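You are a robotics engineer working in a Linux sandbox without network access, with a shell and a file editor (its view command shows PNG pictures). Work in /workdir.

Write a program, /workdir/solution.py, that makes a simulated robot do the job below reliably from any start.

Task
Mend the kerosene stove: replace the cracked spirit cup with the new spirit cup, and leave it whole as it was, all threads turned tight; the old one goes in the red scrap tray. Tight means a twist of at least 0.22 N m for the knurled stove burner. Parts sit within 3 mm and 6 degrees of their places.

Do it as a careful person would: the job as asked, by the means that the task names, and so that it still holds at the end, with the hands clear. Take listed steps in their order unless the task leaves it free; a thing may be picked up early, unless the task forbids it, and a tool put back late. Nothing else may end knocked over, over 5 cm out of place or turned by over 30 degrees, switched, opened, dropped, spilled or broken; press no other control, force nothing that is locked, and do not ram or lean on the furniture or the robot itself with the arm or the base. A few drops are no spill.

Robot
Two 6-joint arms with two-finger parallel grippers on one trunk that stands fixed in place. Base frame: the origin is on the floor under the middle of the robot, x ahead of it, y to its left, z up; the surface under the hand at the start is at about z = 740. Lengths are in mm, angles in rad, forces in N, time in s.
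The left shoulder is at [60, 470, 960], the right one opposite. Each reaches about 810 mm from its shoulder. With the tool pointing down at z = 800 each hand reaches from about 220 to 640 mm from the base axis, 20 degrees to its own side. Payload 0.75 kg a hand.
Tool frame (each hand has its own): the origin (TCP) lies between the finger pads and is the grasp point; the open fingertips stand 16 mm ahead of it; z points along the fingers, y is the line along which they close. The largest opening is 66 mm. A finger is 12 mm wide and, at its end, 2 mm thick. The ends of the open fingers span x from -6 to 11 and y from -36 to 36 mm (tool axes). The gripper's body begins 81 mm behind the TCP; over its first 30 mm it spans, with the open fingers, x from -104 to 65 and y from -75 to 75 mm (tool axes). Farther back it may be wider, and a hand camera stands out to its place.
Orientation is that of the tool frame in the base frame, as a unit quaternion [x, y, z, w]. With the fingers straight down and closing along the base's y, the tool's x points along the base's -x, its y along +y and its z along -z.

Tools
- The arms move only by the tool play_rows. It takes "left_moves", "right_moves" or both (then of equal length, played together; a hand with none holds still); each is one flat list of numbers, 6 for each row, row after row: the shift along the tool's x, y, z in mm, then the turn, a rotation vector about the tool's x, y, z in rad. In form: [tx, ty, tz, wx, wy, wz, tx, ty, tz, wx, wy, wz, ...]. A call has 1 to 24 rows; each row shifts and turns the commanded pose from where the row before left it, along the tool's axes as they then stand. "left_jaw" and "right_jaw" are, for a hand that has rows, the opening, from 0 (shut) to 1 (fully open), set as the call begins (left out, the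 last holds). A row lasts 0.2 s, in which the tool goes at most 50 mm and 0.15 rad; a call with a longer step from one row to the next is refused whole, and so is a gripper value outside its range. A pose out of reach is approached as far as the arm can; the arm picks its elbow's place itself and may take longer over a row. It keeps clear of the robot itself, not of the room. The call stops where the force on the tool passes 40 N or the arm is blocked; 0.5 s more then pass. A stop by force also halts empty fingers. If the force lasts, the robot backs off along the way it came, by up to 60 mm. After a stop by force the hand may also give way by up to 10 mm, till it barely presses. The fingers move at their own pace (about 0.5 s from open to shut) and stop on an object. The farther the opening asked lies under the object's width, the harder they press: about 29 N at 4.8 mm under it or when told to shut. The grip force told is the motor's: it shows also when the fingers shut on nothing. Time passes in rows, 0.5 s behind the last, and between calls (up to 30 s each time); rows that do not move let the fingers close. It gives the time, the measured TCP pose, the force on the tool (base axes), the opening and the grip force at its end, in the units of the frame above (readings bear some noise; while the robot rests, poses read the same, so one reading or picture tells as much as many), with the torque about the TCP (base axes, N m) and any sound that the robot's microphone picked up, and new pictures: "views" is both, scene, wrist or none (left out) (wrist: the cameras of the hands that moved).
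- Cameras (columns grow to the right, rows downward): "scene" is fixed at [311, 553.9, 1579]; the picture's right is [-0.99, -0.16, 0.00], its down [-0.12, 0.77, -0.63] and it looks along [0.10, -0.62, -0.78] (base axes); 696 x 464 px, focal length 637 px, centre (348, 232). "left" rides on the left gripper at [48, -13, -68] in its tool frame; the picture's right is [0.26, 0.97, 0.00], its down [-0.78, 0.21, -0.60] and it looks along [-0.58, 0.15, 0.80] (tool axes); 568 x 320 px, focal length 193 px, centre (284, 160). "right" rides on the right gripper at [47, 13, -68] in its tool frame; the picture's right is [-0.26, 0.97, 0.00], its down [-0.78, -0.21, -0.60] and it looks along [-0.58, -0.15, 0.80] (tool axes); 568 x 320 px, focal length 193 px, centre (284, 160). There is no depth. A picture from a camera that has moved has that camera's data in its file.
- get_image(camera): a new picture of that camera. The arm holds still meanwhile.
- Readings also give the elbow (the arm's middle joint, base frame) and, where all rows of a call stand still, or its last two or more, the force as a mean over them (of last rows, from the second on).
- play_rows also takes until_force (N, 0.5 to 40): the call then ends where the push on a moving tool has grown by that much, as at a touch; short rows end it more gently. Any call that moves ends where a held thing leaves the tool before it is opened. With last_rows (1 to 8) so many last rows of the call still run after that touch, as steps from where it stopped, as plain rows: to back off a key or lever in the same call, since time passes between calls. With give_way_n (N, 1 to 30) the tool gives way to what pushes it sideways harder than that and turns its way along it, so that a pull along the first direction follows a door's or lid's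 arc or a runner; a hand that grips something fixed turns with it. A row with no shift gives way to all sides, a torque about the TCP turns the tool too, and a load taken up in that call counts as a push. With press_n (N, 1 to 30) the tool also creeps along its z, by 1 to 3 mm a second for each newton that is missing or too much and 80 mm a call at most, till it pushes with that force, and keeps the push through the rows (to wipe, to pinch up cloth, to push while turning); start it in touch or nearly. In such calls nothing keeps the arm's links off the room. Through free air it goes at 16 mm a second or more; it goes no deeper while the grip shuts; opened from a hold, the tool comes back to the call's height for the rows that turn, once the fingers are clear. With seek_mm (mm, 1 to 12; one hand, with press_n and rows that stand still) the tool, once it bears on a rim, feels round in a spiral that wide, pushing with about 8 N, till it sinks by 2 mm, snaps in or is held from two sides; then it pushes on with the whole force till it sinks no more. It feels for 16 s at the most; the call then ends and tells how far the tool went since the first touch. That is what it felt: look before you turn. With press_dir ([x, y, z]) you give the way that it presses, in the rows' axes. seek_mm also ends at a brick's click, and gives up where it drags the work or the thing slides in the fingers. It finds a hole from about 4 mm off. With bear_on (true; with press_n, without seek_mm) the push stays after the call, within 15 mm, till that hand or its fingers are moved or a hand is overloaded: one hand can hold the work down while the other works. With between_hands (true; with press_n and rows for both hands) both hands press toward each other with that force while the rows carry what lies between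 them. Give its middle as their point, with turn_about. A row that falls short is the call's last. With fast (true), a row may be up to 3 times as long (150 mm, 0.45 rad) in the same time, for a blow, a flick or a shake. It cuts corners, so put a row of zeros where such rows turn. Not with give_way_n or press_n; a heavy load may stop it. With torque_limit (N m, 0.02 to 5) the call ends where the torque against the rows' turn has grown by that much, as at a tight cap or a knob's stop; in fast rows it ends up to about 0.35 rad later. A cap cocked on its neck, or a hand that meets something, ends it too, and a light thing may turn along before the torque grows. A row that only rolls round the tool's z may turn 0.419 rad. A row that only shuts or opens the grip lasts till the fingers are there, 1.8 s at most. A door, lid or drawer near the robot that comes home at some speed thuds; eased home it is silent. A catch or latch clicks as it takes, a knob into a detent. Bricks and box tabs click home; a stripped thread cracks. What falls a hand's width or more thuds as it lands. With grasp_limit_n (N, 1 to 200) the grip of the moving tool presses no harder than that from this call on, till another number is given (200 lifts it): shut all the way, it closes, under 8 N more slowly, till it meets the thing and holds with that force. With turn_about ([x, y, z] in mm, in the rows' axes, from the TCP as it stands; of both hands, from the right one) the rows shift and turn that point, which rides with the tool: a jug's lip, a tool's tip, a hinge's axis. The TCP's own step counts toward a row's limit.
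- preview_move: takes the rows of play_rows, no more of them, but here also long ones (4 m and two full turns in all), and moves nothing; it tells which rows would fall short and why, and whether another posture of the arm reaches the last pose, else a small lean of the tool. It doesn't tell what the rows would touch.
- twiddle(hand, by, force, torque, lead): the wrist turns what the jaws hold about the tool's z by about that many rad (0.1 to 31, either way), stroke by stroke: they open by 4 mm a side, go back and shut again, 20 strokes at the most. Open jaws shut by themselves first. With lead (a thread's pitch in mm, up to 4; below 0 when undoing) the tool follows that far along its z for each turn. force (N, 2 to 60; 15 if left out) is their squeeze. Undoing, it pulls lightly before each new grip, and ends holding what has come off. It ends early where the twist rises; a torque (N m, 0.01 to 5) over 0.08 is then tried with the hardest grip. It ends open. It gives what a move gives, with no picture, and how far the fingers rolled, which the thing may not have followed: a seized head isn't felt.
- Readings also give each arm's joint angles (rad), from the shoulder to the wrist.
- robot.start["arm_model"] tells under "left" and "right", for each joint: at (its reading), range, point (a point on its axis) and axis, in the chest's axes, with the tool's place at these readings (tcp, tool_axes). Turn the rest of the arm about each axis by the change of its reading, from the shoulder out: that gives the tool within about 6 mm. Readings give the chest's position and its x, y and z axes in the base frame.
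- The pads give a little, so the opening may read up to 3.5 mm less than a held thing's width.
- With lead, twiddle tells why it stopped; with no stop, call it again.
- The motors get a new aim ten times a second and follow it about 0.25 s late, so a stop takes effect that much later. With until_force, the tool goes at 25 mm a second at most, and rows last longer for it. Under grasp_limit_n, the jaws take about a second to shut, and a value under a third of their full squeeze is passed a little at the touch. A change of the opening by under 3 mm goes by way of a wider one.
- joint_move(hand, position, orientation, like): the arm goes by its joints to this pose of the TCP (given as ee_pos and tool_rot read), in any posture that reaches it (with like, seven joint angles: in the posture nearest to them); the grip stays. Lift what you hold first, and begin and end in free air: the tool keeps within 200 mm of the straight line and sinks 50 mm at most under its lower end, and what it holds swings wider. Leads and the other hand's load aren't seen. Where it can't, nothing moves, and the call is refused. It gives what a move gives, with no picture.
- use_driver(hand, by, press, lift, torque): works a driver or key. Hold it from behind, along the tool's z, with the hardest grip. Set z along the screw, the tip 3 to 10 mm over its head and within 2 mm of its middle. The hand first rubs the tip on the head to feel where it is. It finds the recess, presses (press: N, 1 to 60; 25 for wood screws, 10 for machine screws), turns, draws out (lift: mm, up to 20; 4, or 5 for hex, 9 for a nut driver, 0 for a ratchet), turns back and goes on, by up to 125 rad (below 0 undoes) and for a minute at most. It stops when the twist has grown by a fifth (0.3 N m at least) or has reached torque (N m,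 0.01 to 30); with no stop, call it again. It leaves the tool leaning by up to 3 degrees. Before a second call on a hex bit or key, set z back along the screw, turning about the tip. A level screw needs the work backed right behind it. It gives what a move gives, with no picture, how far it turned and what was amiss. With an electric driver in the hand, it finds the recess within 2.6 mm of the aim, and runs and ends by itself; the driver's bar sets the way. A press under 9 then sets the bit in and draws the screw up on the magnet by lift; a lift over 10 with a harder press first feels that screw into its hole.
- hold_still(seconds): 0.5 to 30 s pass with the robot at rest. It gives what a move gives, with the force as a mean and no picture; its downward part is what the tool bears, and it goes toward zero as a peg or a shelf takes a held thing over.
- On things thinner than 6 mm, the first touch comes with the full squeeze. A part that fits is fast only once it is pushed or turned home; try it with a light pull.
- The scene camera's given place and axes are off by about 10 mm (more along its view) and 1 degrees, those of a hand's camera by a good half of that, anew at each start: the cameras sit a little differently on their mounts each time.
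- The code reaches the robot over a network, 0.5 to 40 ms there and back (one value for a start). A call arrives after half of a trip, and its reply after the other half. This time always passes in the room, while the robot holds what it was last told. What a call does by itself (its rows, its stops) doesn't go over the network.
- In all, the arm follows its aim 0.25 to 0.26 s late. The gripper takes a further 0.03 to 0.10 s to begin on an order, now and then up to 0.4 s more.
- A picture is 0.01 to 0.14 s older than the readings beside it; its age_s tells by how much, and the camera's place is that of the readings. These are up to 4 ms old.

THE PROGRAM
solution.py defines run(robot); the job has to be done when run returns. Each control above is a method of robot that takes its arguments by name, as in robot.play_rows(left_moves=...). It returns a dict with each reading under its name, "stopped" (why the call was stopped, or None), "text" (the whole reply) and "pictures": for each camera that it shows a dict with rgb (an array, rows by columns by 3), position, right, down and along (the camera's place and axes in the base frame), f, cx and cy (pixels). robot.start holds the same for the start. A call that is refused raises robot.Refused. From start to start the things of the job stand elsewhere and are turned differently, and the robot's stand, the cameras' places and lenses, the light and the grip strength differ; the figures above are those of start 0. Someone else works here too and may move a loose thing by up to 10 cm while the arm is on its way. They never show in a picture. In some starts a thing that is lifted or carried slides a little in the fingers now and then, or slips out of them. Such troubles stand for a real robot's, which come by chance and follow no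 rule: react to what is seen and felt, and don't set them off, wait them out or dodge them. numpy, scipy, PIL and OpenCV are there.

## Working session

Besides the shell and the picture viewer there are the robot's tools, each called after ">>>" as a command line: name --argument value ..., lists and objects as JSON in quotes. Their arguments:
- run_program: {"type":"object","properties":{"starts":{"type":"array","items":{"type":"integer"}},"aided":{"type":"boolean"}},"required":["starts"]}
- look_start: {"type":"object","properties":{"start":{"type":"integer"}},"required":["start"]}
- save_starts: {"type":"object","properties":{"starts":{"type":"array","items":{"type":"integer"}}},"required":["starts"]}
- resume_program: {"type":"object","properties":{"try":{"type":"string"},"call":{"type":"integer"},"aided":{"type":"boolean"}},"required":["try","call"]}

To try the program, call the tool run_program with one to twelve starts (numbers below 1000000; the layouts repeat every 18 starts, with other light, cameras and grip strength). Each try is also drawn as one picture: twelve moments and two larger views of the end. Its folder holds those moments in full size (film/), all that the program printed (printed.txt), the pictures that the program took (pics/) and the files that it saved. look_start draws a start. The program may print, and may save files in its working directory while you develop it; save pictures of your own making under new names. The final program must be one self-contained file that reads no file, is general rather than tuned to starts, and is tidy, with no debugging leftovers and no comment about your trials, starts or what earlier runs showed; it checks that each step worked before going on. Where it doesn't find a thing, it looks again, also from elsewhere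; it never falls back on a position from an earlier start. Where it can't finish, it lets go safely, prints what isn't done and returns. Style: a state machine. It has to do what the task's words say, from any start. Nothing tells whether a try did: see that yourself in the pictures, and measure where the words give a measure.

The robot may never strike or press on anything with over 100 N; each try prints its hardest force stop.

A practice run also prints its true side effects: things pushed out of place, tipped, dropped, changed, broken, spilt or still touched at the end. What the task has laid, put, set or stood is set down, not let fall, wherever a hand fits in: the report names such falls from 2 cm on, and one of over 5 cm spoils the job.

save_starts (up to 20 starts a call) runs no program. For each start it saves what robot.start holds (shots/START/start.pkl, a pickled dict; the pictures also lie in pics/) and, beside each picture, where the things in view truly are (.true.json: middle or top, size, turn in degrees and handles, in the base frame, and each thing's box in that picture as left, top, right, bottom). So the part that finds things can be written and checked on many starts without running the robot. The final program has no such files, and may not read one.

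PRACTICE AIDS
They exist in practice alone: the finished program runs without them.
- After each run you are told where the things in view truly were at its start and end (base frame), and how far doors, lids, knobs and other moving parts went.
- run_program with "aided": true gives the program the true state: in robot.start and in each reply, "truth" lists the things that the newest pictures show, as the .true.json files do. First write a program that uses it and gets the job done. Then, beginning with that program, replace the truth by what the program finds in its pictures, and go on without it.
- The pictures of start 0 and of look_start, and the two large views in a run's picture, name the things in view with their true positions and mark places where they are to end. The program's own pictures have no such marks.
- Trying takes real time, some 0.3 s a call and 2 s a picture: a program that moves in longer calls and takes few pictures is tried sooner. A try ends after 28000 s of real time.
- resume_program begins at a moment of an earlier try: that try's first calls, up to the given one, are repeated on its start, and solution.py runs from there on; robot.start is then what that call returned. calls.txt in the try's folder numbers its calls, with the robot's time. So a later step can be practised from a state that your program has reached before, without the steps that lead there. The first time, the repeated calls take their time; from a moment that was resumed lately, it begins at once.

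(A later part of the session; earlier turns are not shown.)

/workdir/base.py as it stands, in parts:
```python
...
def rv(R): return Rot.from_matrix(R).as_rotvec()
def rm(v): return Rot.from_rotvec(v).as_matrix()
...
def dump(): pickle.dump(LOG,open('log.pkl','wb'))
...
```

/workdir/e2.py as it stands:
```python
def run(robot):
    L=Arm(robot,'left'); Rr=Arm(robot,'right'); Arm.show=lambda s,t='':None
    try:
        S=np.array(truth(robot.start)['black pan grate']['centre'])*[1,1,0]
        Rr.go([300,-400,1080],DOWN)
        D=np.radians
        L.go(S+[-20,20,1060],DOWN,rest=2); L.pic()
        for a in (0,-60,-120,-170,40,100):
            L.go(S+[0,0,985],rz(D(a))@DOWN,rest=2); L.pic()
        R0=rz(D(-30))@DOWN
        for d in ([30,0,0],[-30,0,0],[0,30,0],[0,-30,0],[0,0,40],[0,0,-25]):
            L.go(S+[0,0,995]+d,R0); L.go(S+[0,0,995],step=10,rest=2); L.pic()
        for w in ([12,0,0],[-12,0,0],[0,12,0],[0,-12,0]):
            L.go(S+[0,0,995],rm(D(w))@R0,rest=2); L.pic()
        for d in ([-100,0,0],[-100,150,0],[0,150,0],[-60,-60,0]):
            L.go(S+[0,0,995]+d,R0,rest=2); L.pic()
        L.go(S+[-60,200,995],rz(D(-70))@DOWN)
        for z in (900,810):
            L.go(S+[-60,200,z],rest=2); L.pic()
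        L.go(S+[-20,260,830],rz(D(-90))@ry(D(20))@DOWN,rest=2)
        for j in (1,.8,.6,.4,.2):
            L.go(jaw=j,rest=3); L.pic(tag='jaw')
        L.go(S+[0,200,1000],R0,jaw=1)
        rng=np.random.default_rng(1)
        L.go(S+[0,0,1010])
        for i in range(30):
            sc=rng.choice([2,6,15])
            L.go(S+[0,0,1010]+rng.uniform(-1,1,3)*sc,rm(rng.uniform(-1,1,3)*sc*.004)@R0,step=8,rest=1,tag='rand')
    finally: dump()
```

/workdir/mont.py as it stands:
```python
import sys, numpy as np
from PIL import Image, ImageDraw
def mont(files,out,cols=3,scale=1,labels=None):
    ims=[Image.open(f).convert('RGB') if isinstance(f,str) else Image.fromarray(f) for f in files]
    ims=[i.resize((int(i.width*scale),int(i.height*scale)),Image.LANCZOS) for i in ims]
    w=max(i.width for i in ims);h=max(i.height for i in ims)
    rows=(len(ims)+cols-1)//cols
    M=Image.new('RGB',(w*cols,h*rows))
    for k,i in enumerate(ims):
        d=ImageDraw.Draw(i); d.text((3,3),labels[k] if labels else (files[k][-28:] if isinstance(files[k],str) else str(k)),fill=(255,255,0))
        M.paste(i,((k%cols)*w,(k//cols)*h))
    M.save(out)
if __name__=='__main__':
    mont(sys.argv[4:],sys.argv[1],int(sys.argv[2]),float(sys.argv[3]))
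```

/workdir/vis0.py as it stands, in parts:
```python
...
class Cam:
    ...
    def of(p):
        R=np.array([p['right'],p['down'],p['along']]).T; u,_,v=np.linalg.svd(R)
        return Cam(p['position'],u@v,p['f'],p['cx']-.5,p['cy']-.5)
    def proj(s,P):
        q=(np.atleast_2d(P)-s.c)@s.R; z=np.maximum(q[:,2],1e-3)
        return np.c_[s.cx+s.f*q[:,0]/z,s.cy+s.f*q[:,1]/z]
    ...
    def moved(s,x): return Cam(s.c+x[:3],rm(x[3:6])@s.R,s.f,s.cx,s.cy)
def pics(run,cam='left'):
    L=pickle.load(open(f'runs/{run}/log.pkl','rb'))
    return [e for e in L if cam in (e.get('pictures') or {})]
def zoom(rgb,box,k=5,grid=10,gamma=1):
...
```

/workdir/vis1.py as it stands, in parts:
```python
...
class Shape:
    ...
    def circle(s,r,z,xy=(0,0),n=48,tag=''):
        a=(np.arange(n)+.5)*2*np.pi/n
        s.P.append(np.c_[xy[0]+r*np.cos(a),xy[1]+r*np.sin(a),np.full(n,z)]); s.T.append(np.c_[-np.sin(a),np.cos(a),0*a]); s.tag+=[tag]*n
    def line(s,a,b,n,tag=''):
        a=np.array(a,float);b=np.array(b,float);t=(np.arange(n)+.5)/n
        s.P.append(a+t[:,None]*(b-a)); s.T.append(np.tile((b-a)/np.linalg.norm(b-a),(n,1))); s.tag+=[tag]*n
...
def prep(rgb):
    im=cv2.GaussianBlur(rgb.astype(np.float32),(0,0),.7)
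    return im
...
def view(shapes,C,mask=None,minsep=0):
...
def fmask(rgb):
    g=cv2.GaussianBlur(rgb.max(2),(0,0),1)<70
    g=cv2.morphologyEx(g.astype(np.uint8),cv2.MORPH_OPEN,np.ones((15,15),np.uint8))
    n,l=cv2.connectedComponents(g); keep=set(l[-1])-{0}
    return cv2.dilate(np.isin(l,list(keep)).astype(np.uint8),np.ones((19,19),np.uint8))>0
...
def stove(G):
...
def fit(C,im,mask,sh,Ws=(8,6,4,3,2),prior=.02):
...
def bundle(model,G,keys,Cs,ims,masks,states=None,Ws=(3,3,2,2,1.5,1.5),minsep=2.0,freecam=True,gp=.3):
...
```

```bash
cd /workdir; cat > kin.py <<'E'
import numpy as np
from base import rm,rv
IDX=[0,1,3,4,5,6]
class Kin:
    def __init__(s,start,side='left'):
        m=start['arm_model'][side]; s.at=np.array(m['at'])[IDX]; c=np.array(start['chest position']); A=np.array(start['chest axes']).T
        s.pt=np.array(m['point'])[IDX]@A.T+c; s.ax=np.array(m['axis'])[IDX]@A.T; s.ax/=np.linalg.norm(s.ax,axis=1)[:,None]
        s.tcp=A@np.array(m['tcp'])+c; u,_,v=np.linalg.svd(A@np.array(m['tool_axes']).T); s.R=u@v
    def fk(s,q,jac=False):
        R=np.eye(3); t=np.zeros(3); ps=[]; ax=[]
        for i in range(6):
            p=R@s.pt[i]+t; a=R@s.ax[i]; ps.append(p); ax.append(a)
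            Q=rm(a*(q[i]-s.at[i])); R=Q@R; t=Q@(t-p)+p
        p=R@s.tcp+t
        if jac: ax=np.array(ax); return p,R@s.R,np.vstack([np.cross(ax,p-np.array(ps)).T,ax.T])
        return p,R@s.R
    def ik(s,p,R,q):
        q=np.array(q,float)
        for i in range(12):
            a,B,J=s.fk(q,True); q+=np.clip(np.linalg.solve(J,np.r_[p-a,rv(R@B.T)]),-.3,.3)
        return q
E
cat > t3.py <<'E'
from vis1 import *
from kin import *
for s in (0,1,2,8):
    L=pickle.load(open(f'runs/003_start{s}/log.pkl','rb')); K=Kin(L[0])
    for i,e in enumerate(L):
        if e['stopped']: print(s,i,len(L),e['stopped'],e['left_ee_pos'],e['cp'])
    er=[]
    for e in L[3:]:
        q=np.array(e['left_joint angles'])[IDX]; p,R=K.fk(q); Rm=Rot.from_quat(e['left_tool_rot']).as_matrix()
        er.append(np.r_[p-e['left_ee_pos'],np.degrees(rv(R@Rm.T))])
    print(np.mean(er,0),np.std(er,0))
L=pickle.load(open(f'runs/003_start2/log.pkl','rb')); K=Kin(L[0]); qp=None
np.set_printoptions(precision=0,formatter={'float':lambda x:f'{x:6.0f}'})
for e in L[3:]:
    if 'cp' not in e: continue
    q=np.array(e['left_joint angles'])[IDX]; qc=K.ik(e['cp'],e['cR'],q)
    if qp is not None: print(e['tag'][:1].ljust(1),'dcmd',1000*(qc-qcp),'dq',1000*(q-qp),'err',1000*(q-qc))
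    qp=q; qcp=qc
E
python3 t3.py
```

```text
0 54 99 stopped in row 3 (left hand): the force on the tool passed its limit at 46 N (the readings are from after the stop); the commanded pose is now the measured one [377.2, 182.7, 911.0] [344. 330. 810.]
[-0.01  0.06  0.01  0.01 -0.   -0.  ] [0.23 0.27 0.32 0.06 0.06 0.07]
1 54 99 stopped in row 3 (left hand): the force on the tool passed its limit at 42 N (the readings are from after the stop); the commanded pose is now the measured one [429.4, 276.4, 919.0] [394. 430. 810.]
1 59 99 stopped in row 4 (left hand): the held thing left the tool; the commanded pose is now the measured one [433.3, 272.1, 918.4] [434. 490. 830.]
[ 0.08 -0.23  0.06  0.01 -0.01  0.01] [0.2  0.28 0.28 0.06 0.05 0.07]
[ 0.09  0.05  0.14 -0.   -0.01  0.04] [0.25 0.25 0.28 0.06 0.06 0.07]
8 54 99 stopped in row 4 (left hand): the force on the tool passed its limit at 47 N (the readings are from after the stop); the commanded pose is now the measured one [429.8, 278.0, 887.6] [394. 430. 810.]
[ 0.02  0.08 -0.05  0.01 -0.   -0.02] [0.27 0.28 0.32 0.06 0.08 0.07]
  dcmd [     0     11    245     -0   -257      0] dq [    -2     17    224     -1   -246     -1] err [     4     11    -33      1     20      4]
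  dcmd [     0     -0      1     -1     -0  -1047] dq [     0     14    -21     -2     12  -1042] err [     4     25    -54      0     32     10]
  dcmd [    -0     -1      1     -1     -1  -1047] dq [    -1      5     17      3    -17  -1049] err [     3     31    -38      4     16      8]
  dcmd [    -0     -0      1      0     -1   -873] dq [     0      0    -24      0     23   -878] err [     3     31    -63      4     40      3]
  dcmd [    -0      1     -2      2      2  -2618] dq [     0      2     29     -1    -27   -869] err [     3     32    -32      1     11   1751]
  dcmd [    -0     -1      1     -0     -1   1047] dq [     0      0     -3      1      2   1036] err [     3     33    -36      3     14   1740]
  dcmd [   -36    262   -494     -4    286  -2309] dq [    -9    -89    161     -1    -64  -1042] err [    30   -319    619      5   -336   3007]
  dcmd [    36   -231    400      3   -222     40] dq [    -5     59   -152      0     76      0] err [   -11    -29     67      2    -38   2967]
  dcmd [    40   -176    327      0   -151     40] dq [    -9    105   -198     -2     91     -1] err [   -59    252   -458     -0    204   2927]
  dcmd [   -40    400   -780     -0    380    -39] dq [    21   -223    461      0   -220     31] err [     1   -371    782     -0   -395   2997]
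  dcmd [   -40   -399    777     -0   -379    -40] dq [    49    110   -242      0    115     44] err [    90    138   -237     -0     98   3081]
  dcmd [    40    399   -777      0    379     40] dq [   -37   -114    247      0   -117    -32] err [    13   -375    787     -0   -397   3009]
  dcmd [    38   -102    122     -4   -140     37] dq [   -49    -80    138      0    -57    -38] err [   -74   -352    803      4   -314   2934]
  dcmd [   -38   -122    330      4    -89    -37] dq [    39     54   -129      0     56     30] err [     3   -177    344     -0   -170   3001]
  dcmd [    -0    254   -354     -0    371     -1] dq [     0     75   -277      0    204      0] err [     3   -356    421      0   -337   3002]
  dcmd [     0    -30    -98      0   -143      1] dq [     0    -45    258      0   -196      1] err [     3   -371    777     -0   -390   3002]
  dcmd [    -0   -280    644     -0   -364     -0] dq [     0    -11     99      0    -89     -1] err [     3   -102    233     -0   -115   3001]
  dcmd [     0     56   -192      0    136      0] dq [     0     -3    -89      0     84      1] err [     3   -161    335     -0   -167   3002]
  dcmd [    30    114   -246    -84    185      8] dq [   -35    -81    163    119   -160    -29] err [   -62   -356    744    203   -512   2965]
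  dcmd [   -86   -336    669    241   -526    -62] dq [    97    327   -618   -294    497     31] err [   121    307   -543   -332    511   3058]
  dcmd [     5    676   -858     34    871    126] dq [     0   -402    754     32   -627     66] err [   116   -771   1069   -334   -987   2998]
  dcmd [   107   -678    861   -346   -874    -19] dq [   -87    409   -766    248    639    -52] err [   -77    316   -558    260    526   2965]
  dcmd [    89   -171    275    155     37     91] dq [     0      0     -6      0      6      0] err [  -166    487   -839    105    495   2874]
  dcmd [  -240   -381    558     -0   -177   -240] dq [     0      0     -1      0      0      0] err [    74    868  -1399    105    672   3114]
  dcmd [  -138    277   -393     -0    116   -137] dq [   114   -491    851      1   -367     82] err [   325    100   -155    106    189   3333]
  dcmd [   385    570  -1003      0    433    385] dq [  -135   -108    178    -13    -58   -134] err [  -195   -578   1026     93   -302   2814]
  dcmd [  -415   -832   1376     -1   -545   5170] dq [    33     14    -43     -4     14      1] err [   253    268   -393     90    257  -2355]
  dcmd [     0    104    194     -0   -298      0] dq [    25     30    249     -2   -291     -1] err [   278    193   -338     88    265  -2356]
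  dcmd [     0    174     94     -0   -268      0] dq [    24    101    156      9   -262      0] err [   302    120   -276     97    271  -2356]
  dcmd [   -30     80   -177   -346    291   -191] dq [     0      0      0      0     -2      0] err [   332     40    -98    442    -23  -2165]
  dcmd [     0      0      0      0      0      0] dq [     0      0      0      0      0      0] err [   332     40    -98    442    -23  -2165]
  dcmd [    -0     -0      0     -0     -0     -0] dq [     0      0      3      0     -5      0] err [   332     40    -95    442    -28  -2165]
  dcmd [     0      0     -0      0     -0     -0] dq [     0      5      2      0      0      0] err [   332     45    -93    442    -28  -2165]
  dcmd [    -0     -0      0     -0      0     -0] dq [     0      0      2      0      0      0] err [   332     45    -91    442    -28  -2165]
  dcmd [     0     -0      0      0      0      0] dq [     0      0      0      0      4      0] err [   332     45    -91    442    -24  -2165]
  dcmd [   -38   -184   -369    346    360    821] dq [    -1    175   -857     35   1028   1115] err [   369    404   -579    131    644  -1871]
  dcmd [   331    702  -1262      0    560    331] dq [    31   -648    658     24    -14     51] err [    69   -946   1341    155     71  -2151]
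r dcmd [    -3   -220    222      4   -222     14] dq [    10     -3     -5     16     22     33] err [    82   -729   1113    167    314  -2132]
r dcmd [     6    274   -323    -12    279    -23] dq [     0    -18     43    -14    -47    -35] err [    76  -1020   1480    165    -12  -2144]
r dcmd [     3   -180    364      1   -207      1] dq [    -8      0      0      9     16    -11] err [    65   -841   1116    173    212  -2157]
r dcmd [    -6    145    -86      3    205     31] dq [    57    -28     -2    -53    -21     70] err [   129  -1014   1200    117    -14  -2118]
r dcmd [     5    -65    -90     -1   -100    -19] dq [   -56     26    -24     48     38    -49] err [    68   -923   1266    166    124  -2148]
r dcmd [   -16   -234    231     21   -238    -16] dq [     4     25    -31      1     23      0] err [    88   -664   1004    146    384  -2132]
r dcmd [    -3    155    -92      4    186      4] dq [     5      2      1    -15    -14      0] err [    96   -817   1097    126    185  -2136]
r dcmd [    14    392   -454    -22    364     10] dq [     0     -9     27      7    -19      0] err [    82  -1218   1578    156   -198  -2146]
r dcmd [     1   -194    377      3   -277     43] dq [    53    -58     71    -23    -54     77] err [   134  -1081   1273    129     24  -2111]
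r dcmd [     1   -112    -61     -0    -34    -39] dq [   -49     35    -51     21     49    -70] err [    84   -935   1283    151    108  -2143]
r dcmd [    30     35   -114    -79     85    -15] dq [   -49      2    -29     21    -14    -33] err [     6   -968   1368    251      8  -2161]
r dcmd [   -35    -67    172     86   -118     13] dq [    42     10      0    -11     28     33] err [    83   -891   1197    154    154  -2141]
r dcmd [     0     15      1    -58    -14     13] dq [    10      0     36     32    -65     56] err [    92   -905   1232    244    103  -2098]
r dcmd [    10   -234    444     45   -235     10] dq [   -49      6      7    -32     28    -82] err [    33   -665    794    167    365  -2190]
r dcmd [    26    310   -605    -25    281      8] dq [     7    -53     35     32     19     25] err [    14  -1028   1434    224    103  -2173]
r dcmd [   -35     34    -94     36    103    -33] dq [    25     44    -66    -35     18      0] err [    74  -1018   1462    153     18  -2140]
r dcmd [     6     -6    -11    -14     17     -7] dq [     1      0      2     -2    -11     -7] err [    69  -1012   1475    165    -10  -2140]
r dcmd [    40    -45     86    -46    -57      8] dq [   -45    -19      1     19      9    -46] err [   -16   -985   1391    230     56  -2194]
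r dcmd [   -44    269   -205     52    257     -9] dq [    49     17     -1    -17     -2     46] err [    76  -1237   1595    161   -203  -2138]
r dcmd [     2   -379    470      6   -415     -0] dq [     0      0     14      7     -7    -11] err [    74   -858   1138    163    206  -2149]
r dcmd [   -22    292   -389     -7    395     -5] dq [    10     39    -75    -39      0     21] err [   106  -1111   1452    131   -189  -2123]
r dcmd [    15   -502    495      9   -579      2] dq [     0    -16     43     30      9     -7] err [    91   -626   1001    152    399  -2132]
r dcmd [     4    284   -266     -7    289      2] dq [    -1     -7      9      0     -4     -3] err [    86   -917   1275    160    105  -2137]
r dcmd [     2   -277    254     -5   -281     12] dq [     0     -5      2      2     -1      1] err [    84   -645   1023    166    385  -2148]
r dcmd [    -5     12    -20     38     52    -23] dq [     5      0    -37    -47     64     11] err [    94   -657   1006     82    397  -2114]
r dcmd [     0    234   -170    -23    196     13] dq [    -2      0     33     38    -59    -11] err [    92   -891   1209    143    142  -2137]
r dcmd [     3   -134    168     -7   -138      5] dq [    -2      0      4      9      2     -1] err [    87   -757   1045    159    282  -2143]
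r dcmd [     5    187   -335     45    251     20] dq [   -33     19    -61    -37     68    -44] err [    49   -926   1319     77     99  -2207]
r dcmd [    20   -145    279    -86   -221     68] dq [    51   -100    134     58   -133    120] err [    80   -881   1174    221    187  -2155]
r dcmd [   -28    281   -450     46    305    -95] dq [   -19     72    -65    -25     59    -82] err [    89  -1090   1559    150    -59  -2142]
```

```bash
cd /workdir; python3 -c "
import pickle
L=pickle.load(open('runs/003_start2/log.pkl','rb'))
keys=set(L[3].keys())
n=0
for i,e in enumerate(L[3:]):
    x={k:v for k,v in e.items() if k not in keys and k not in ('pictures','truth','taken')}
    if x and e['tag']!='pic' and n<5: print(i,x); n+=1
"
sed -i 's/for a in (0,-60,-120,-170,40,100)/for a in (0,-80,-160,-40,40,100)/' e2.py; cat base.py e2.py > solution.py
```

```text
10 {'left hand out of reach, approached as far as the arm can': 'row 8 (row 8: joint 6 at its end (1 is at the shoulder); short by 1.0 mm and 0.087 rad)'}
14 {'left hand out of reach, approached as far as the arm can': 'row 10 (row 10: joint 6 at its end (1 is at the shoulder); short by 2.0 mm and 0.122 rad)'}
15 {'left hand out of reach, approached as far as the arm can': 'row 2 (row 2: joint 6 at its end (1 is at the shoulder); short by 10.0 mm and 0.017 rad)'}
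17 {'left hand out of reach, approached as far as the arm can': 'row 1 (row 1: joint 6 at its end (1 is at the shoulder); short by 22.0 mm and 0.0 rad)'}
32 {'left hand out of reach, approached as far as the arm can': 'row 2 (row 2: joint 6 at its end (1 is at the shoulder); short by 2.0 mm and 0.052 rad)'}
```

>>> run_program --starts '[0,1,2]' --aided true

```text
start 0: the program ran to its end; ended at 110 s after 97 calls; force stops 0; side effects: none; picture: runs/004_start0/film.png
truly, at the start (base frame, mm): new spirit cup middle [343.0, -71.0, 756.0], turned -125.0 degrees; steel wind collar middle [404.0, 130.0, 880.0], turned -90.0 degrees; perforated outer cap middle [404.0, 130.0, 886.0], turned -90.0 degrees; black pan grate middle [404.0, 130.0, 915.0], turned -90.0 degrees; knurled stove burner middle [404.0, 130.0, 859.0], turned -90.0 degrees; cracked spirit cup middle [404.0, 130.0, 840.0], turned -90.0 degrees; kero scrap top [444.0, -60.0, 753.0], turned -90.0 degrees; red scrap tray middle [444.0, -60.0, 763.0], turned -90.0 degrees; brass stove tank middle [409.0, 118.0, 833.0], turned -90.0 degrees; kerosene stove board middle [379.0, 130.0, 750.0], turned -90.0 degrees; kerosene stove leaflet middle [699.0, 23.0, 873.0], turned -100.0 degrees
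truly, at the end (base frame, mm): new spirit cup middle [343.0, -71.0, 756.0], turned -125.0 degrees; steel wind collar middle [404.0, 130.0, 880.0], turned -90.0 degrees; perforated outer cap middle [404.0, 130.0, 886.0], turned -90.0 degrees; black pan grate middle [404.0, 130.0, 915.0], turned -90.0 degrees; knurled stove burner middle [404.0, 130.0, 859.0], turned -90.0 degrees; cracked spirit cup middle [404.0, 130.0, 840.0], turned -90.0 degrees; kero scrap top [444.0, -60.0, 753.0], turned -90.0 degrees; brass stove tank middle [409.0, 118.0, 833.0], turned -90.0 degrees; kerosene stove board middle [379.0, 130.0, 750.0], turned -90.0 degrees; red scrap tray middle [444.0, -60.0, 763.0], turned -90.0 degrees; kerosene stove leaflet middle [699.0, 23.0, 873.0], turned -100.0 degrees; teal pack towel middle [415.0, -612.0, 761.0], its own corners [[511.0, -531.0, 741.0], [486.0, -605.0, 741.0], [375.0, -714.0, 758.0], [432.0, -541.0, 747.0]], 22% lying open

start 1: the program ran to its end; ended at 108 s after 97 calls; force stops 0; side effects: none; picture: runs/004_start1/film.png
truly, at the start (base frame, mm): new spirit cup middle [316.0, 118.0, 756.0], turned 47.0 degrees; steel wind collar middle [454.0, 230.0, 880.0], turned -90.0 degrees; perforated outer cap middle [454.0, 230.0, 886.0], turned -90.0 degrees; black pan grate middle [454.0, 230.0, 915.0], turned -90.0 degrees; knurled stove burner middle [454.0, 230.0, 859.0], turned -90.0 degrees; cracked spirit cup middle [454.0, 230.0, 840.0], turned -90.0 degrees; kero scrap top [447.0, 47.0, 753.0], turned 86.0 degrees; teal pack towel middle [465.0, -512.0, 761.0], its own corners [[561.0, -431.0, 741.0], [536.0, -505.0, 741.0], [425.0, -614.0, 758.0], [482.0, -441.0, 747.0]], 22% lying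 open; brass stove tank middle [459.0, 218.0, 833.0], turned -90.0 degrees; kerosene stove board middle [429.0, 230.0, 750.0], turned -90.0 degrees
truly, at the end (base frame, mm): steel wind collar middle [454.0, 230.0, 880.0], turned -90.0 degrees; perforated outer cap middle [454.0, 230.0, 886.0], turned -90.0 degrees; black pan grate middle [454.0, 230.0, 915.0], turned -90.0 degrees; kero scrap top [447.0, 47.0, 753.0], turned 86.0 degrees; brass stove tank middle [459.0, 218.0, 833.0], turned -90.0 degrees; kerosene stove board middle [429.0, 230.0, 750.0], turned -90.0 degrees; red scrap tray middle [447.0, 47.0, 763.0], turned 86.0 degrees; kerosene stove leaflet middle [725.0, 126.0, 873.0], turned -80.0 degrees; teal pack towel middle [465.0, -512.0, 761.0], its own corners [[561.0, -431.0, 741.0], [536.0, -505.0, 741.0], [425.0, -614.0, 758.0], [482.0, -441.0, 747.0]], 22% lying open

start 2: the program ran to its end; ended at 108 s after 97 calls; force stops 0; side effects: none; picture: runs/004_start2/film.png
truly, at the start (base frame, mm): new spirit cup middle [318.0, -124.0, 756.0], turned -145.0 degrees; steel wind collar middle [454.0, 80.0, 880.0], turned -90.0 degrees; perforated outer cap middle [454.0, 80.0, 886.0], turned -90.0 degrees; black pan grate middle [454.0, 80.0, 915.0], turned -90.0 degrees; knurled stove burner middle [454.0, 80.0, 859.0], turned -90.0 degrees; cracked spirit cup middle [454.0, 80.0, 840.0], turned -90.0 degrees; kero scrap top [494.0, -110.0, 753.0], turned -90.0 degrees; brass stove tank middle [458.0, 68.0, 833.0], turned -90.0 degrees; kerosene stove board middle [429.0, 80.0, 750.0], turned -90.0 degrees; red scrap tray middle [494.0, -110.0, 763.0], turned -90.0 degrees
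truly, at the end (base frame, mm): new spirit cup middle [318.0, -124.0, 756.0], turned -145.0 degrees; steel wind collar middle [454.0, 80.0, 880.0], turned -90.0 degrees; perforated outer cap middle [454.0, 80.0, 886.0], turned -90.0 degrees; black pan grate middle [454.0, 80.0, 915.0], turned -90.0 degrees; cracked spirit cup middle [454.0, 80.0, 840.0], turned -90.0 degrees; kero scrap top [494.0, -110.0, 753.0], turned -90.0 degrees; brass stove tank middle [458.0, 68.0, 833.0], turned -90.0 degrees; kerosene stove board middle [429.0, 80.0, 750.0], turned -90.0 degrees; kerosene stove leaflet middle [731.0, 3.0, 873.0], turned -97.0 degrees; red scrap tray middle [494.0, -110.0, 763.0], turned -90.0 degrees; teal pack towel middle [465.0, -662.0, 761.0], its own corners [[562.0, -581.0, 741.0], [536.0, -655.0, 741.0], [425.0, -764.0, 758.0], [482.0, -591.0, 747.0]], 22% lying open
```

```bash
cd /workdir; python3 -c "import matplotlib" ; cat > t3.py <<'E'
from vis1 import *
from kin import *
img=np.full((900,1800,3),255,np.uint8)
for row,s in enumerate((0,1,2)):
    L=pickle.load(open(f'runs/004_start{s}/log.pkl','rb')); K=Kin(L[0]); qp=None; D=[]
    for e in L[3:]:
        if any('reach' in k for k in e): print('short',s)
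        if 'cp' not in e: continue
        q=np.array(e['left_joint angles'])[IDX]; qc=K.ik(e['cp'],e['cR'],q)
        p,R,J=K.fk(q,True); F=np.array(e.get('left_mean force',e['left_ft_force'])); tau=J.T@np.r_[F/1000,e['left_torque']]
        if qp is not None: D.append(np.r_[q-qp,q-qc,tau,q])
        qp=q
    D=np.array(D)
    for j in range(6):
        dq,er,tau=D[:,j],D[:,6+j],D[:,12+j]
        a=np.polyfit(er,tau,1)
        print(s,j,'kp %.1f off %.2f res %.2f'%(a[0],a[1],np.std(np.polyval(a,er)-tau)),'err+ %.1f(%.1f) err- %.1f(%.1f)'%tuple(1000*v for v in (er[dq>.004].mean(),er[dq>.004].std(),er[dq<-.004].mean(),er[dq<-.004].std())))
        x0,y0=150+300*j,150+300*row
        cv2.line(img,(x0-140,y0),(x0+140,y0),(0,0,0)); cv2.line(img,(x0,y0-140),(x0,y0+140),(0,0,0))
        for v in (-20,-10,10,20): cv2.line(img,(x0-140,y0-v*6),(x0+140,y0-v*6),(200,200,200))
        for k,(a,b) in enumerate(zip(dq,er)): cv2.circle(img,(int(x0+np.clip(a*3000,-135,135)),int(y0-b*6000)),3,(255,0,0) if k<len(D)-30 else (0,0,255),-1)
Image.fromarray(img).resize((1350,675)).save('v/a.png')
E
python3 t3.py
```

```text
0 0 kp 13.3 off -0.05 res 0.20 err+ -3.8(2.1) err- 2.3(2.2)
0 1 kp -21.9 off 0.41 res 0.60 err+ 0.5(4.5) err- 21.7(5.6)
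0 2 kp 158.3 off 0.74 res 1.44 err+ -10.6(6.0) err- 3.5(6.3)
0 3 kp 13.7 off -0.03 res 0.12 err+ -1.3(3.3) err- 4.8(2.3)
0 4 kp -45.0 off 0.06 res 1.43 err+ 1.4(4.6) err- 3.0(4.0)
0 5 kp 9.9 off -0.02 res 0.04 err+ -3.0(3.1) err- 7.5(3.0)
1 0 kp 29.9 off -0.13 res 0.21 err+ -2.6(2.1) err- 7.0(1.6)
1 1 kp -15.1 off 0.34 res 0.56 err+ 1.3(4.4) err- 23.0(5.3)
1 2 kp 192.6 off 1.01 res 1.15 err+ -12.7(4.2) err- 3.3(5.5)
1 3 kp 13.7 off 0.02 res 0.11 err+ -4.8(3.4) err- -0.5(4.3)
1 4 kp -68.4 off 0.18 res 1.38 err+ 1.2(3.9) err- 4.5(3.7)
1 5 kp 9.6 off -0.03 res 0.05 err+ -1.8(3.9) err- 8.9(3.3)
short 2
short 2
short 2
short 2
short 2
short 2
short 2
short 2
short 2
short 2
2 0 kp 0.3 off -0.02 res 0.29 err+ 51.7(242.5) err- 24.2(246.8)
2 1 kp -0.2 off 0.02 res 0.59 err+ -226.2(339.1) err- -306.2(319.3)
2 2 kp 0.5 off -0.44 res 1.70 err+ 451.2(480.3) err- 536.5(560.0)
2 3 kp 0.1 off 0.02 res 0.12 err+ -25.5(258.4) err- -165.3(167.4)
2 4 kp -0.2 off -0.17 res 1.40 err+ -195.4(294.5) err- -208.7(269.8)
2 5 kp 0.0 off -0.01 res 0.06 err+ 1417.0(668.7) err- 1428.0(509.9)Traceback (most recent call last):
  File "<string>", line 1, in <module>
    import matplotlib
ModuleNotFoundError: No module named 'matplotlib'
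```

View /workdir/v/a.png

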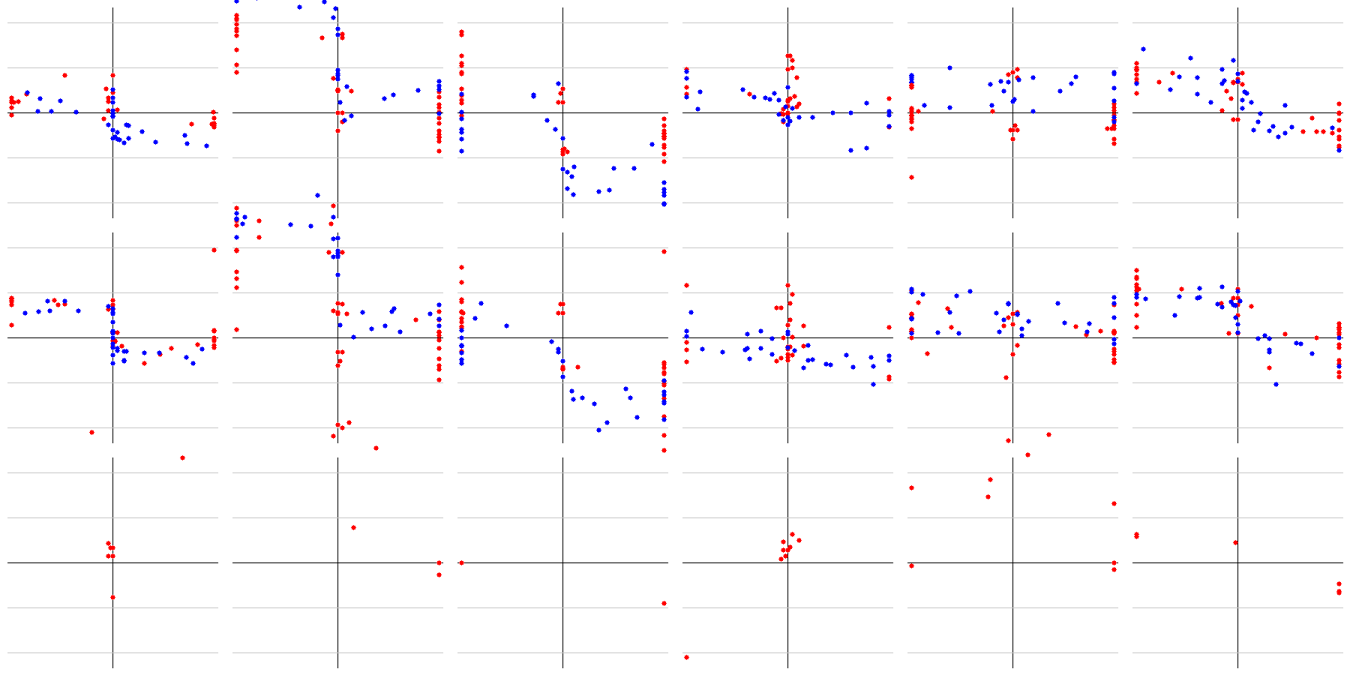

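```bash
cd /workdir; python3 -c "
import pickle
L=pickle.load(open('runs/004_start2/log.pkl','rb'))
n=0
for i,e in enumerate(L[3:]):
    x={k:v for k,v in e.items() if 'reach' in k}
    if 'cp' in e and i<32: print(i,e['left_ee_pos'],e['cp'],e['left_joint angles'],list(x.values())); n+=1
"
cat > t4.py <<'E'
from vis1 import *
from kin import *
import itertools,sys
G,_=pickle.load(open('Cs.pkl','rb')); G.update(px=-112,py=200); sh=stove(G)
def grads(im):
    g=cv2.GaussianBlur(im,(0,0),1.5); return cv2.Sobel(g,-1,1,0)/8,cv2.Sobel(g,-1,0,1)/8
def coarse(C,im,m):
    gx,gy=grads(im); P,uv,n,tag,ok=view(sh,C,m)
    def score(uv,n):
        u=np.clip(uv[...,0].round().astype(int),0,567); v=np.clip(uv[...,1].round().astype(int),0,319)
        a=np.linalg.norm(gx[v,u]*n[:,:1]+gy[v,u]*n[:,1:],axis=-1); b=np.linalg.norm(gx[v,u]*n[:,1:]-gy[v,u]*n[:,:1],axis=-1)
        return (np.clip(a-2*b,0,8)*~m[v,u]).mean(-1)
    bd=np.char.startswith(tag,'board'); top=ok&(P[:,2]>140); bd&=ok
    for it in range(2):
        c=[C.moved(np.array([x,y,z,0,0,0.])) for x in np.arange(-30,31,2)/(1+2*it) for y in np.arange(-30,31,2)/(1+2*it) for z in (-6,0,6)]
        C=c[np.argmax(score(np.array([k.proj(P[top]) for k in c]),n[top]))]
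        o=np.array([0,0,165.]); c=[]
        for w in itertools.product(np.radians(np.arange(-8,8.1,1))/(1+2*it),repeat=3):
            Q=rm(w); c.append(Cam(o+Q@(C.c-o),Q@C.R))
        C=c[np.argmax(score(np.array([k.proj(P[ok&~top]) for k in c]),n[ok&~top]))]
    return C
ALL={}
for s,S in ((0,[404,130,749]),(1,[454,230,749]),(2,[454,80,749])):
    E=[e for e in pics(f'004_start{s}')[2:] if e['tag']=='pic']; out=[]; dx=None
    for e in E:
        p=e['pictures']['left']; C0=Cam.of(p); C0.c-=S; im=prep(p['rgb']); m=fmask(p['rgb'])
        C=coarse(C0,im,m) if dx is None else C0.moved(dx)
        C,r=fit(C,im,m,sh)
        if np.median(np.abs(r))>.25: C,r=fit(coarse(C0.moved(dx),im,m),im,m,sh)
        d=np.r_[C.c-C0.c,rv(C.R@C0.R.T)]
        if np.median(np.abs(r))<.25 and len(r)>200: dx=d; out.append((e,C,im,m))
        else: print('bad',s,e['left_ee_pos'],len(r))
    ALL[s]=out
pickle.dump((G,ALL),open('cal.pkl','wb'))
E
time python3 t4.py
```

```text
0 [430.9, 97.4, 1060.5] [ 434.  100. 1060.] [0.787, 0.833, 0.0, 0.243, 0.003, 2.068, 0.785] []
2 [452.0, 77.1, 988.4] [454.  80. 985.] [0.785, 0.84, 0.0, 0.487, 0.002, 1.812, 0.784] []
4 [453.5, 76.5, 985.2] [454.  80. 985.] [0.784, 0.857, 0.0, 0.466, 0.003, 1.819, -0.611] []
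6 [454.1, 77.0, 978.1] [454.  80. 985.] [0.784, 0.862, 0.0, 0.482, 0.0, 1.808, -2.007] []
8 [453.2, 77.2, 983.5] [454.  80. 985.] [0.784, 0.86, 0.0, 0.464, 0.005, 1.824, 0.075] []
10 [453.3, 77.5, 981.7] [454.  80. 985.] [0.782, 0.862, 0.0, 0.468, 0.007, 1.822, 1.471] []
12 [454.7, 76.7, 980.4] [454.  80. 985.] [0.782, 0.862, 0.0, 0.473, 0.005, 1.812, 2.52] []
14 [461.5, 77.0, 987.4] [484.  80. 995.] [0.773, 0.944, 0.0, 0.29, 0.003, 1.902, 1.806] ['row 7 (row 7: the arm is stretched; short by 3.0 mm and 0.122 rad)']
15 [461.9, 77.0, 986.0] [454.  80. 995.] [0.773, 0.942, 0.0, 0.297, 0.003, 1.899, 1.806] ['row 1 (row 1: the arm is stretched; short by 10.0 mm and 0.0 rad)']
17 [462.0, 77.0, 985.9] [424.  80. 995.] [0.773, 0.944, 0.0, 0.295, 0.003, 1.899, 1.806] ['row 1 (row 1: the arm is stretched; short by 29.0 mm and 0.0 rad)']
18 [462.2, 106.8, 975.9] [454.  80. 995.] [0.733, 0.742, 0.0, 0.714, 0.003, 1.7, 1.768] []
20 [434.6, 110.0, 978.0] [454. 110. 995.] [0.764, 0.614, 0.0, 0.932, 0.003, 1.606, 1.796] []
21 [459.2, 107.1, 987.2] [454.  80. 995.] [0.737, 0.717, 0.0, 0.719, 0.003, 1.703, 1.766] []
23 [488.6, 107.7, 986.3] [454.  50. 995.] [0.702, 0.942, 0.0, 0.295, 0.003, 1.904, 1.737] ['row 1 (row 1: the arm is stretched; short by 4.0 mm and 0.0 rad)']
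24 [461.6, 111.1, 976.0] [454.  80. 995.] [0.728, 0.723, 0.0, 0.747, 0.003, 1.686, 1.761] []
26 [460.6, 111.8, 1028.3] [ 454.   80. 1035.] [0.728, 0.778, 0.0, 0.466, 0.003, 1.895, 1.763] []
27 [461.2, 109.7, 977.9] [454.  80. 995.] [0.73, 0.728, 0.0, 0.733, 0.003, 1.696, 1.765] []
29 [460.3, 110.3, 952.7] [454.  80. 970.] [0.731, 0.714, 0.0, 0.841, 0.003, 1.604, 1.763] []
30 [459.8, 110.9, 981.9] [454.  80. 995.] [0.731, 0.71, 0.0, 0.75, 0.003, 1.689, 1.765] []
bad 0 [345.3, 328.5, 902.7] 492
bad 0 [346.3, 327.0, 812.7] 33
bad 1 [451.1, 377.6, 993.1] 141
bad 1 [397.4, 426.9, 814.6] 78
bad 2 [309.0, 101.1, 973.9] 88
bad 2 [305.9, 197.0, 993.7] 100
bad 2 [493.8, 142.2, 994.6] 194
bad 2 [237.0, 161.0, 896.9] 64
bad 2 [241.6, 176.6, 808.3] 56/workdir/t4.py:12: RuntimeWarning: Mean of empty slice.
  return (np.clip(a-2*b,0,8)*~m[v,u]).mean(-1)
numpy/_core/_methods.py:136: RuntimeWarning: invalid value encountered in divide
  ret = um.true_divide(

real	0m15.611s
user	0m14.484s
sys	0m1.254s
```

```bash
cd /workdir; cat > t5.py <<'E'
from vis1 import *
from kin import *
G,ALL=pickle.load(open('cal.pkl','rb'))
A=[(s,)+a for s in ALL for a in ALL[s]]
keys=[k for k in G if k not in('bz','le','kz1','cz0')]
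G,Cs,res=bundle(stove,G,keys,[a[2] for a in A],[a[3] for a in A],[a[4] for a in A])
pickle.dump((G,[(a[0],a[1],C) for a,C in zip(A,Cs)]),open('cal2.pkl','wb'))
E
python3 t5.py; cat > t6.py <<'E'
from vis1 import *
from kin import *
G,A=pickle.load(open('cal2.pkl','rb'))
SS={0:[404,130,749],1:[454,230,749],2:[454,80,749]}
MR=rm(np.radians([-31.15,-24.0,72.4])); MC=np.array([47.7,-12.6,67.5*-1])
for s in SS:
    L=pickle.load(open(f'runs/004_start{s}/log.pkl','rb')); K=Kin(L[0])
    D=[]
    for ss,e,C in A:
        if ss!=s: continue
        p=np.array(e['left_ee_pos']); R=Rot.from_quat(e['left_tool_rot']).as_matrix(); C0=Cam.of(e['pictures']['left'])
        q=K.ik(p,R,np.array(e['left_joint angles'])[IDX]); D.append((q,C,p,e))
    def f(x):
        o=[]
        for q,C,p0,e in D:
            p,R=K.fk(q+np.r_[x[:5],0]*.01); c=p+R@(MC+x[5:8]); Rc=R@rm(x[8:11]*.01)@MR
            o.append(np.r_[C.c+SS[s]+x[11:14]-c,np.degrees(rv(C.R@Rc.T))*2])
        return np.array(o)
    r=least_squares(lambda x:np.r_[f(x).ravel(),x*.02],np.zeros(14),loss='soft_l1',f_scale=.5); x=r.x
    print(s,'dq',np.degrees(x[:5]*.01),'mount',x[5:8],np.degrees(x[8:11]*.01),'shift',x[11:14])
    for d,o in zip(D,f(x)):
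        if s<2: print('  ',d[2],o[:3],o[3:]/2)
    print(f(x).std(0)*[1,1,1,.5,.5,.5])
E
python3 t6.py
```

```text
ro=68.01(0.03) ri=59.85(0.03) rz0=159.48(0.06) rz1=163.01(0.06) fz=176.31(0.06) fw=2.05(0.00) fl=65.02(0.04) hub=11.99(0.01) l0=69.39(0.05) l1=74.68(0.04) lw=2.84(0.01) lz=169.03(0.07) cr=29.01(0.01) cz=144.23(0.07) px=-114.37(0.08) py=200.24(0.07) pr=4.76(0.05) tr=63.01(0.02) tz=47.74(0.10) ll=71.93(0.03) llw=2.15(0.01) cupr=24.58(0.04) cup0=87.48(0.14) cup1=99.96(0.14) riser=7.77(0.25) kr=18.02(0.06) kz0=105.78(0.13)
0 dq [-1.18 -0.29  0.12  4.14 -2.34] mount [-2.39 -0.43  1.93] [ 0.11 -0.19  0.57] shift [ 7.27 -4.16 -3.05]
   [ 380.6  150.2 1058.7] [ 0.43  0.15 -0.04] [0.01 0.01 0.12]
   [403.9 128.  989. ] [-0.09 -0.04 -0.13] [ 0.02 -0.   -0.01]
   [403.4 128.7 985.9] [ 0.08  0.12 -0.1 ] [-0.05 -0.04 -0.05]
   [403.3 129.2 985.6] [0.04 0.04 0.04] [-0.02 -0.05 -0.02]
   [404.  129.6 985.5] [-0.08  0.13 -0.26] [-0.04 -0.03 -0.05]
   [403.4 129.2 985. ] [ 0.12 -0.25 -0.12] [ 0.01 -0.    0.01]
   [405.1 128.2 984.9] [-0.27  0.07 -0.11] [-0.02  0.04 -0.08]
   [406.4 130.2 986.8] [ 0.06 -0.23  0.01] [0.1  0.05 0.06]
   [402.1 130.1 993.4] [-0.07 -0.1  -0.24] [ 0.   -0.03 -0.  ]
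   [403.7 132.2 994.2] [-0.23  0.09 -0.13] [-0.02 -0.01  0.07]
   [404.  127.2 985.9] [ 0.17 -0.04  0.17] [-0.05 -0.03  0.03]
   [403.5 127.9 987.1] [ 0.19 -0.16  0.01] [ 0.04 -0.05  0.01]
   [402.4 129.1 984.3] [-0.04  0.04  0.09] [0.09 0.01 0.06]
   [403.8 130.4 994.2] [-0.57  0.06  0.09] [-0.11 -0.13  0.04]
   [404.5 128.  987.1] [ 0.09  0.14 -0.24] [ 0.02  0.01 -0.06]
   [405.1 131.8 993.9] [-0.17  0.   -0.19] [-0.03  0.04  0.04]
   [405.2 129.  987.3] [ 0.03 -0.29  0.25] [ 0.02  0.04 -0.04]
   [306.6 129.  989. ] [ 0.79 -0.01  1.81] [-0.08  0.18 -0.08]
   [304.7 277.9 992.9] [-0.11  0.41  0.36] [-0.1  -0.06 -0.1 ]
   [400.9 280.  993.4] [-0.28 -0.69 -0.62] [0.11 0.03 0.04]
   [344.3  70.8 992.8] [0.11 0.37 1.07] [-0.08  0.07  0.01]
[0.27 0.23 0.5  0.06 0.06 0.06]
1 dq [ 0.13 -0.09  0.62 -0.75 -2.73] mount [-7.91  1.24  7.22] [ 0.42 -0.08  3.28] shift [ 6.92  1.01 -3.46]
   [ 433.4  252.9 1059.2] [-0.25 -0.09 -0.24] [ 0.05 -0.04  0.01]
   [457.6 231.7 988.2] [-0.02 -0.02  0.05] [ 0.02 -0.06  0.05]
   [455.4 231.2 984.6] [0.05 0.23 0.12] [-0.04 -0.03 -0.  ]
   [455.6 230.7 984.3] [-0.19  0.3   0.33] [-0.03 -0.08  0.05]
   [455.7 231.  984.5] [-0.13 -0.17 -0.22] [-0.01 -0.03 -0.01]
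   [455.4 231.1 984.3] [ 0.02 -0.2  -0.21] [ 0.04  0.07 -0.04]
   [455.9 230.5 984.1] [-0.15 -0.1  -0.13] [ 0.01  0.05 -0.1 ]
   [457.6 230.6 986.9] [-0.07 -0.    0.02] [-0.04  0.01 -0.03]
   [451.7 227.8 992.8] [-0.1   0.17 -0.22] [ 0.01 -0.    0.01]
   [453.9 231.8 992.9] [ 0.36 -0.08 -0.23] [-0.   -0.01 -0.02]
   [454.6 225.9 987.2] [-0.16  0.05 -0.01] [-0.04  0.    0.01]
   [454.4 226.5 989.4] [-0.04  0.1   0.07] [-0.02  0.04  0.01]
   [451.9 228.2 984.7] [-0.05  0.19  0.06] [-0.04  0.02  0.04]
   [454.  231.2 993.3] [ 0.08 -0.32 -0.18] [-0.05  0.01  0.08]
   [455.1 227.2 987.3] [ 0.05 -0.2  -0.08] [ 0.09 -0.01 -0.06]
   [453.7 232.1 993.6] [-0.09 -0.14  0.02] [ 0.   -0.14 -0.04]
   [455.8 230.  988.1] [ 0.09  0.15 -0.46] [-0.09 -0.07 -0.04]
   [358.3 229.7 989.7] [0.54 0.21 0.7 ] [-0.12  0.17 -0.04]
   [355.6 376.9 993.3] [-0.03 -0.12  0.24] [ 0.11 -0.01 -0.04]
   [392.5 172.1 992.9] [0.28 0.49 0.35] [-0.12  0.11  0.01]
   [396.5 427.1 903.9] [ 0.02 -0.33  0.27] [0.15 0.   0.14]
[0.18 0.21 0.26 0.07 0.06 0.05]
2 dq [-0.52  0.1   0.05  0.89  0.06] mount [-4.4  -1.38  7.41] [ 0.17  0.49 -2.98] shift [ 0.29  0.91 -1.21]
[0.19 0.17 0.18 0.06 0.05 0.08]
```

```bash
cd /workdir; cat > t7.py <<'E'
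from vis1 import *
from mont import mont
E=[e for e in pics('004_start0') if e['tag']=='jaw']
print([e['left_gripper_width'] for e in E])
mont([zoom(E[i]['pictures']['left']['rgb'],(130,80,450,300),3,20,.5) for i in (0,1,3,4)],'v/a.png',2)
E
python3 t7.py
```

```text
[65.9, 53.0, 40.2, 26.1, 12.9]
```

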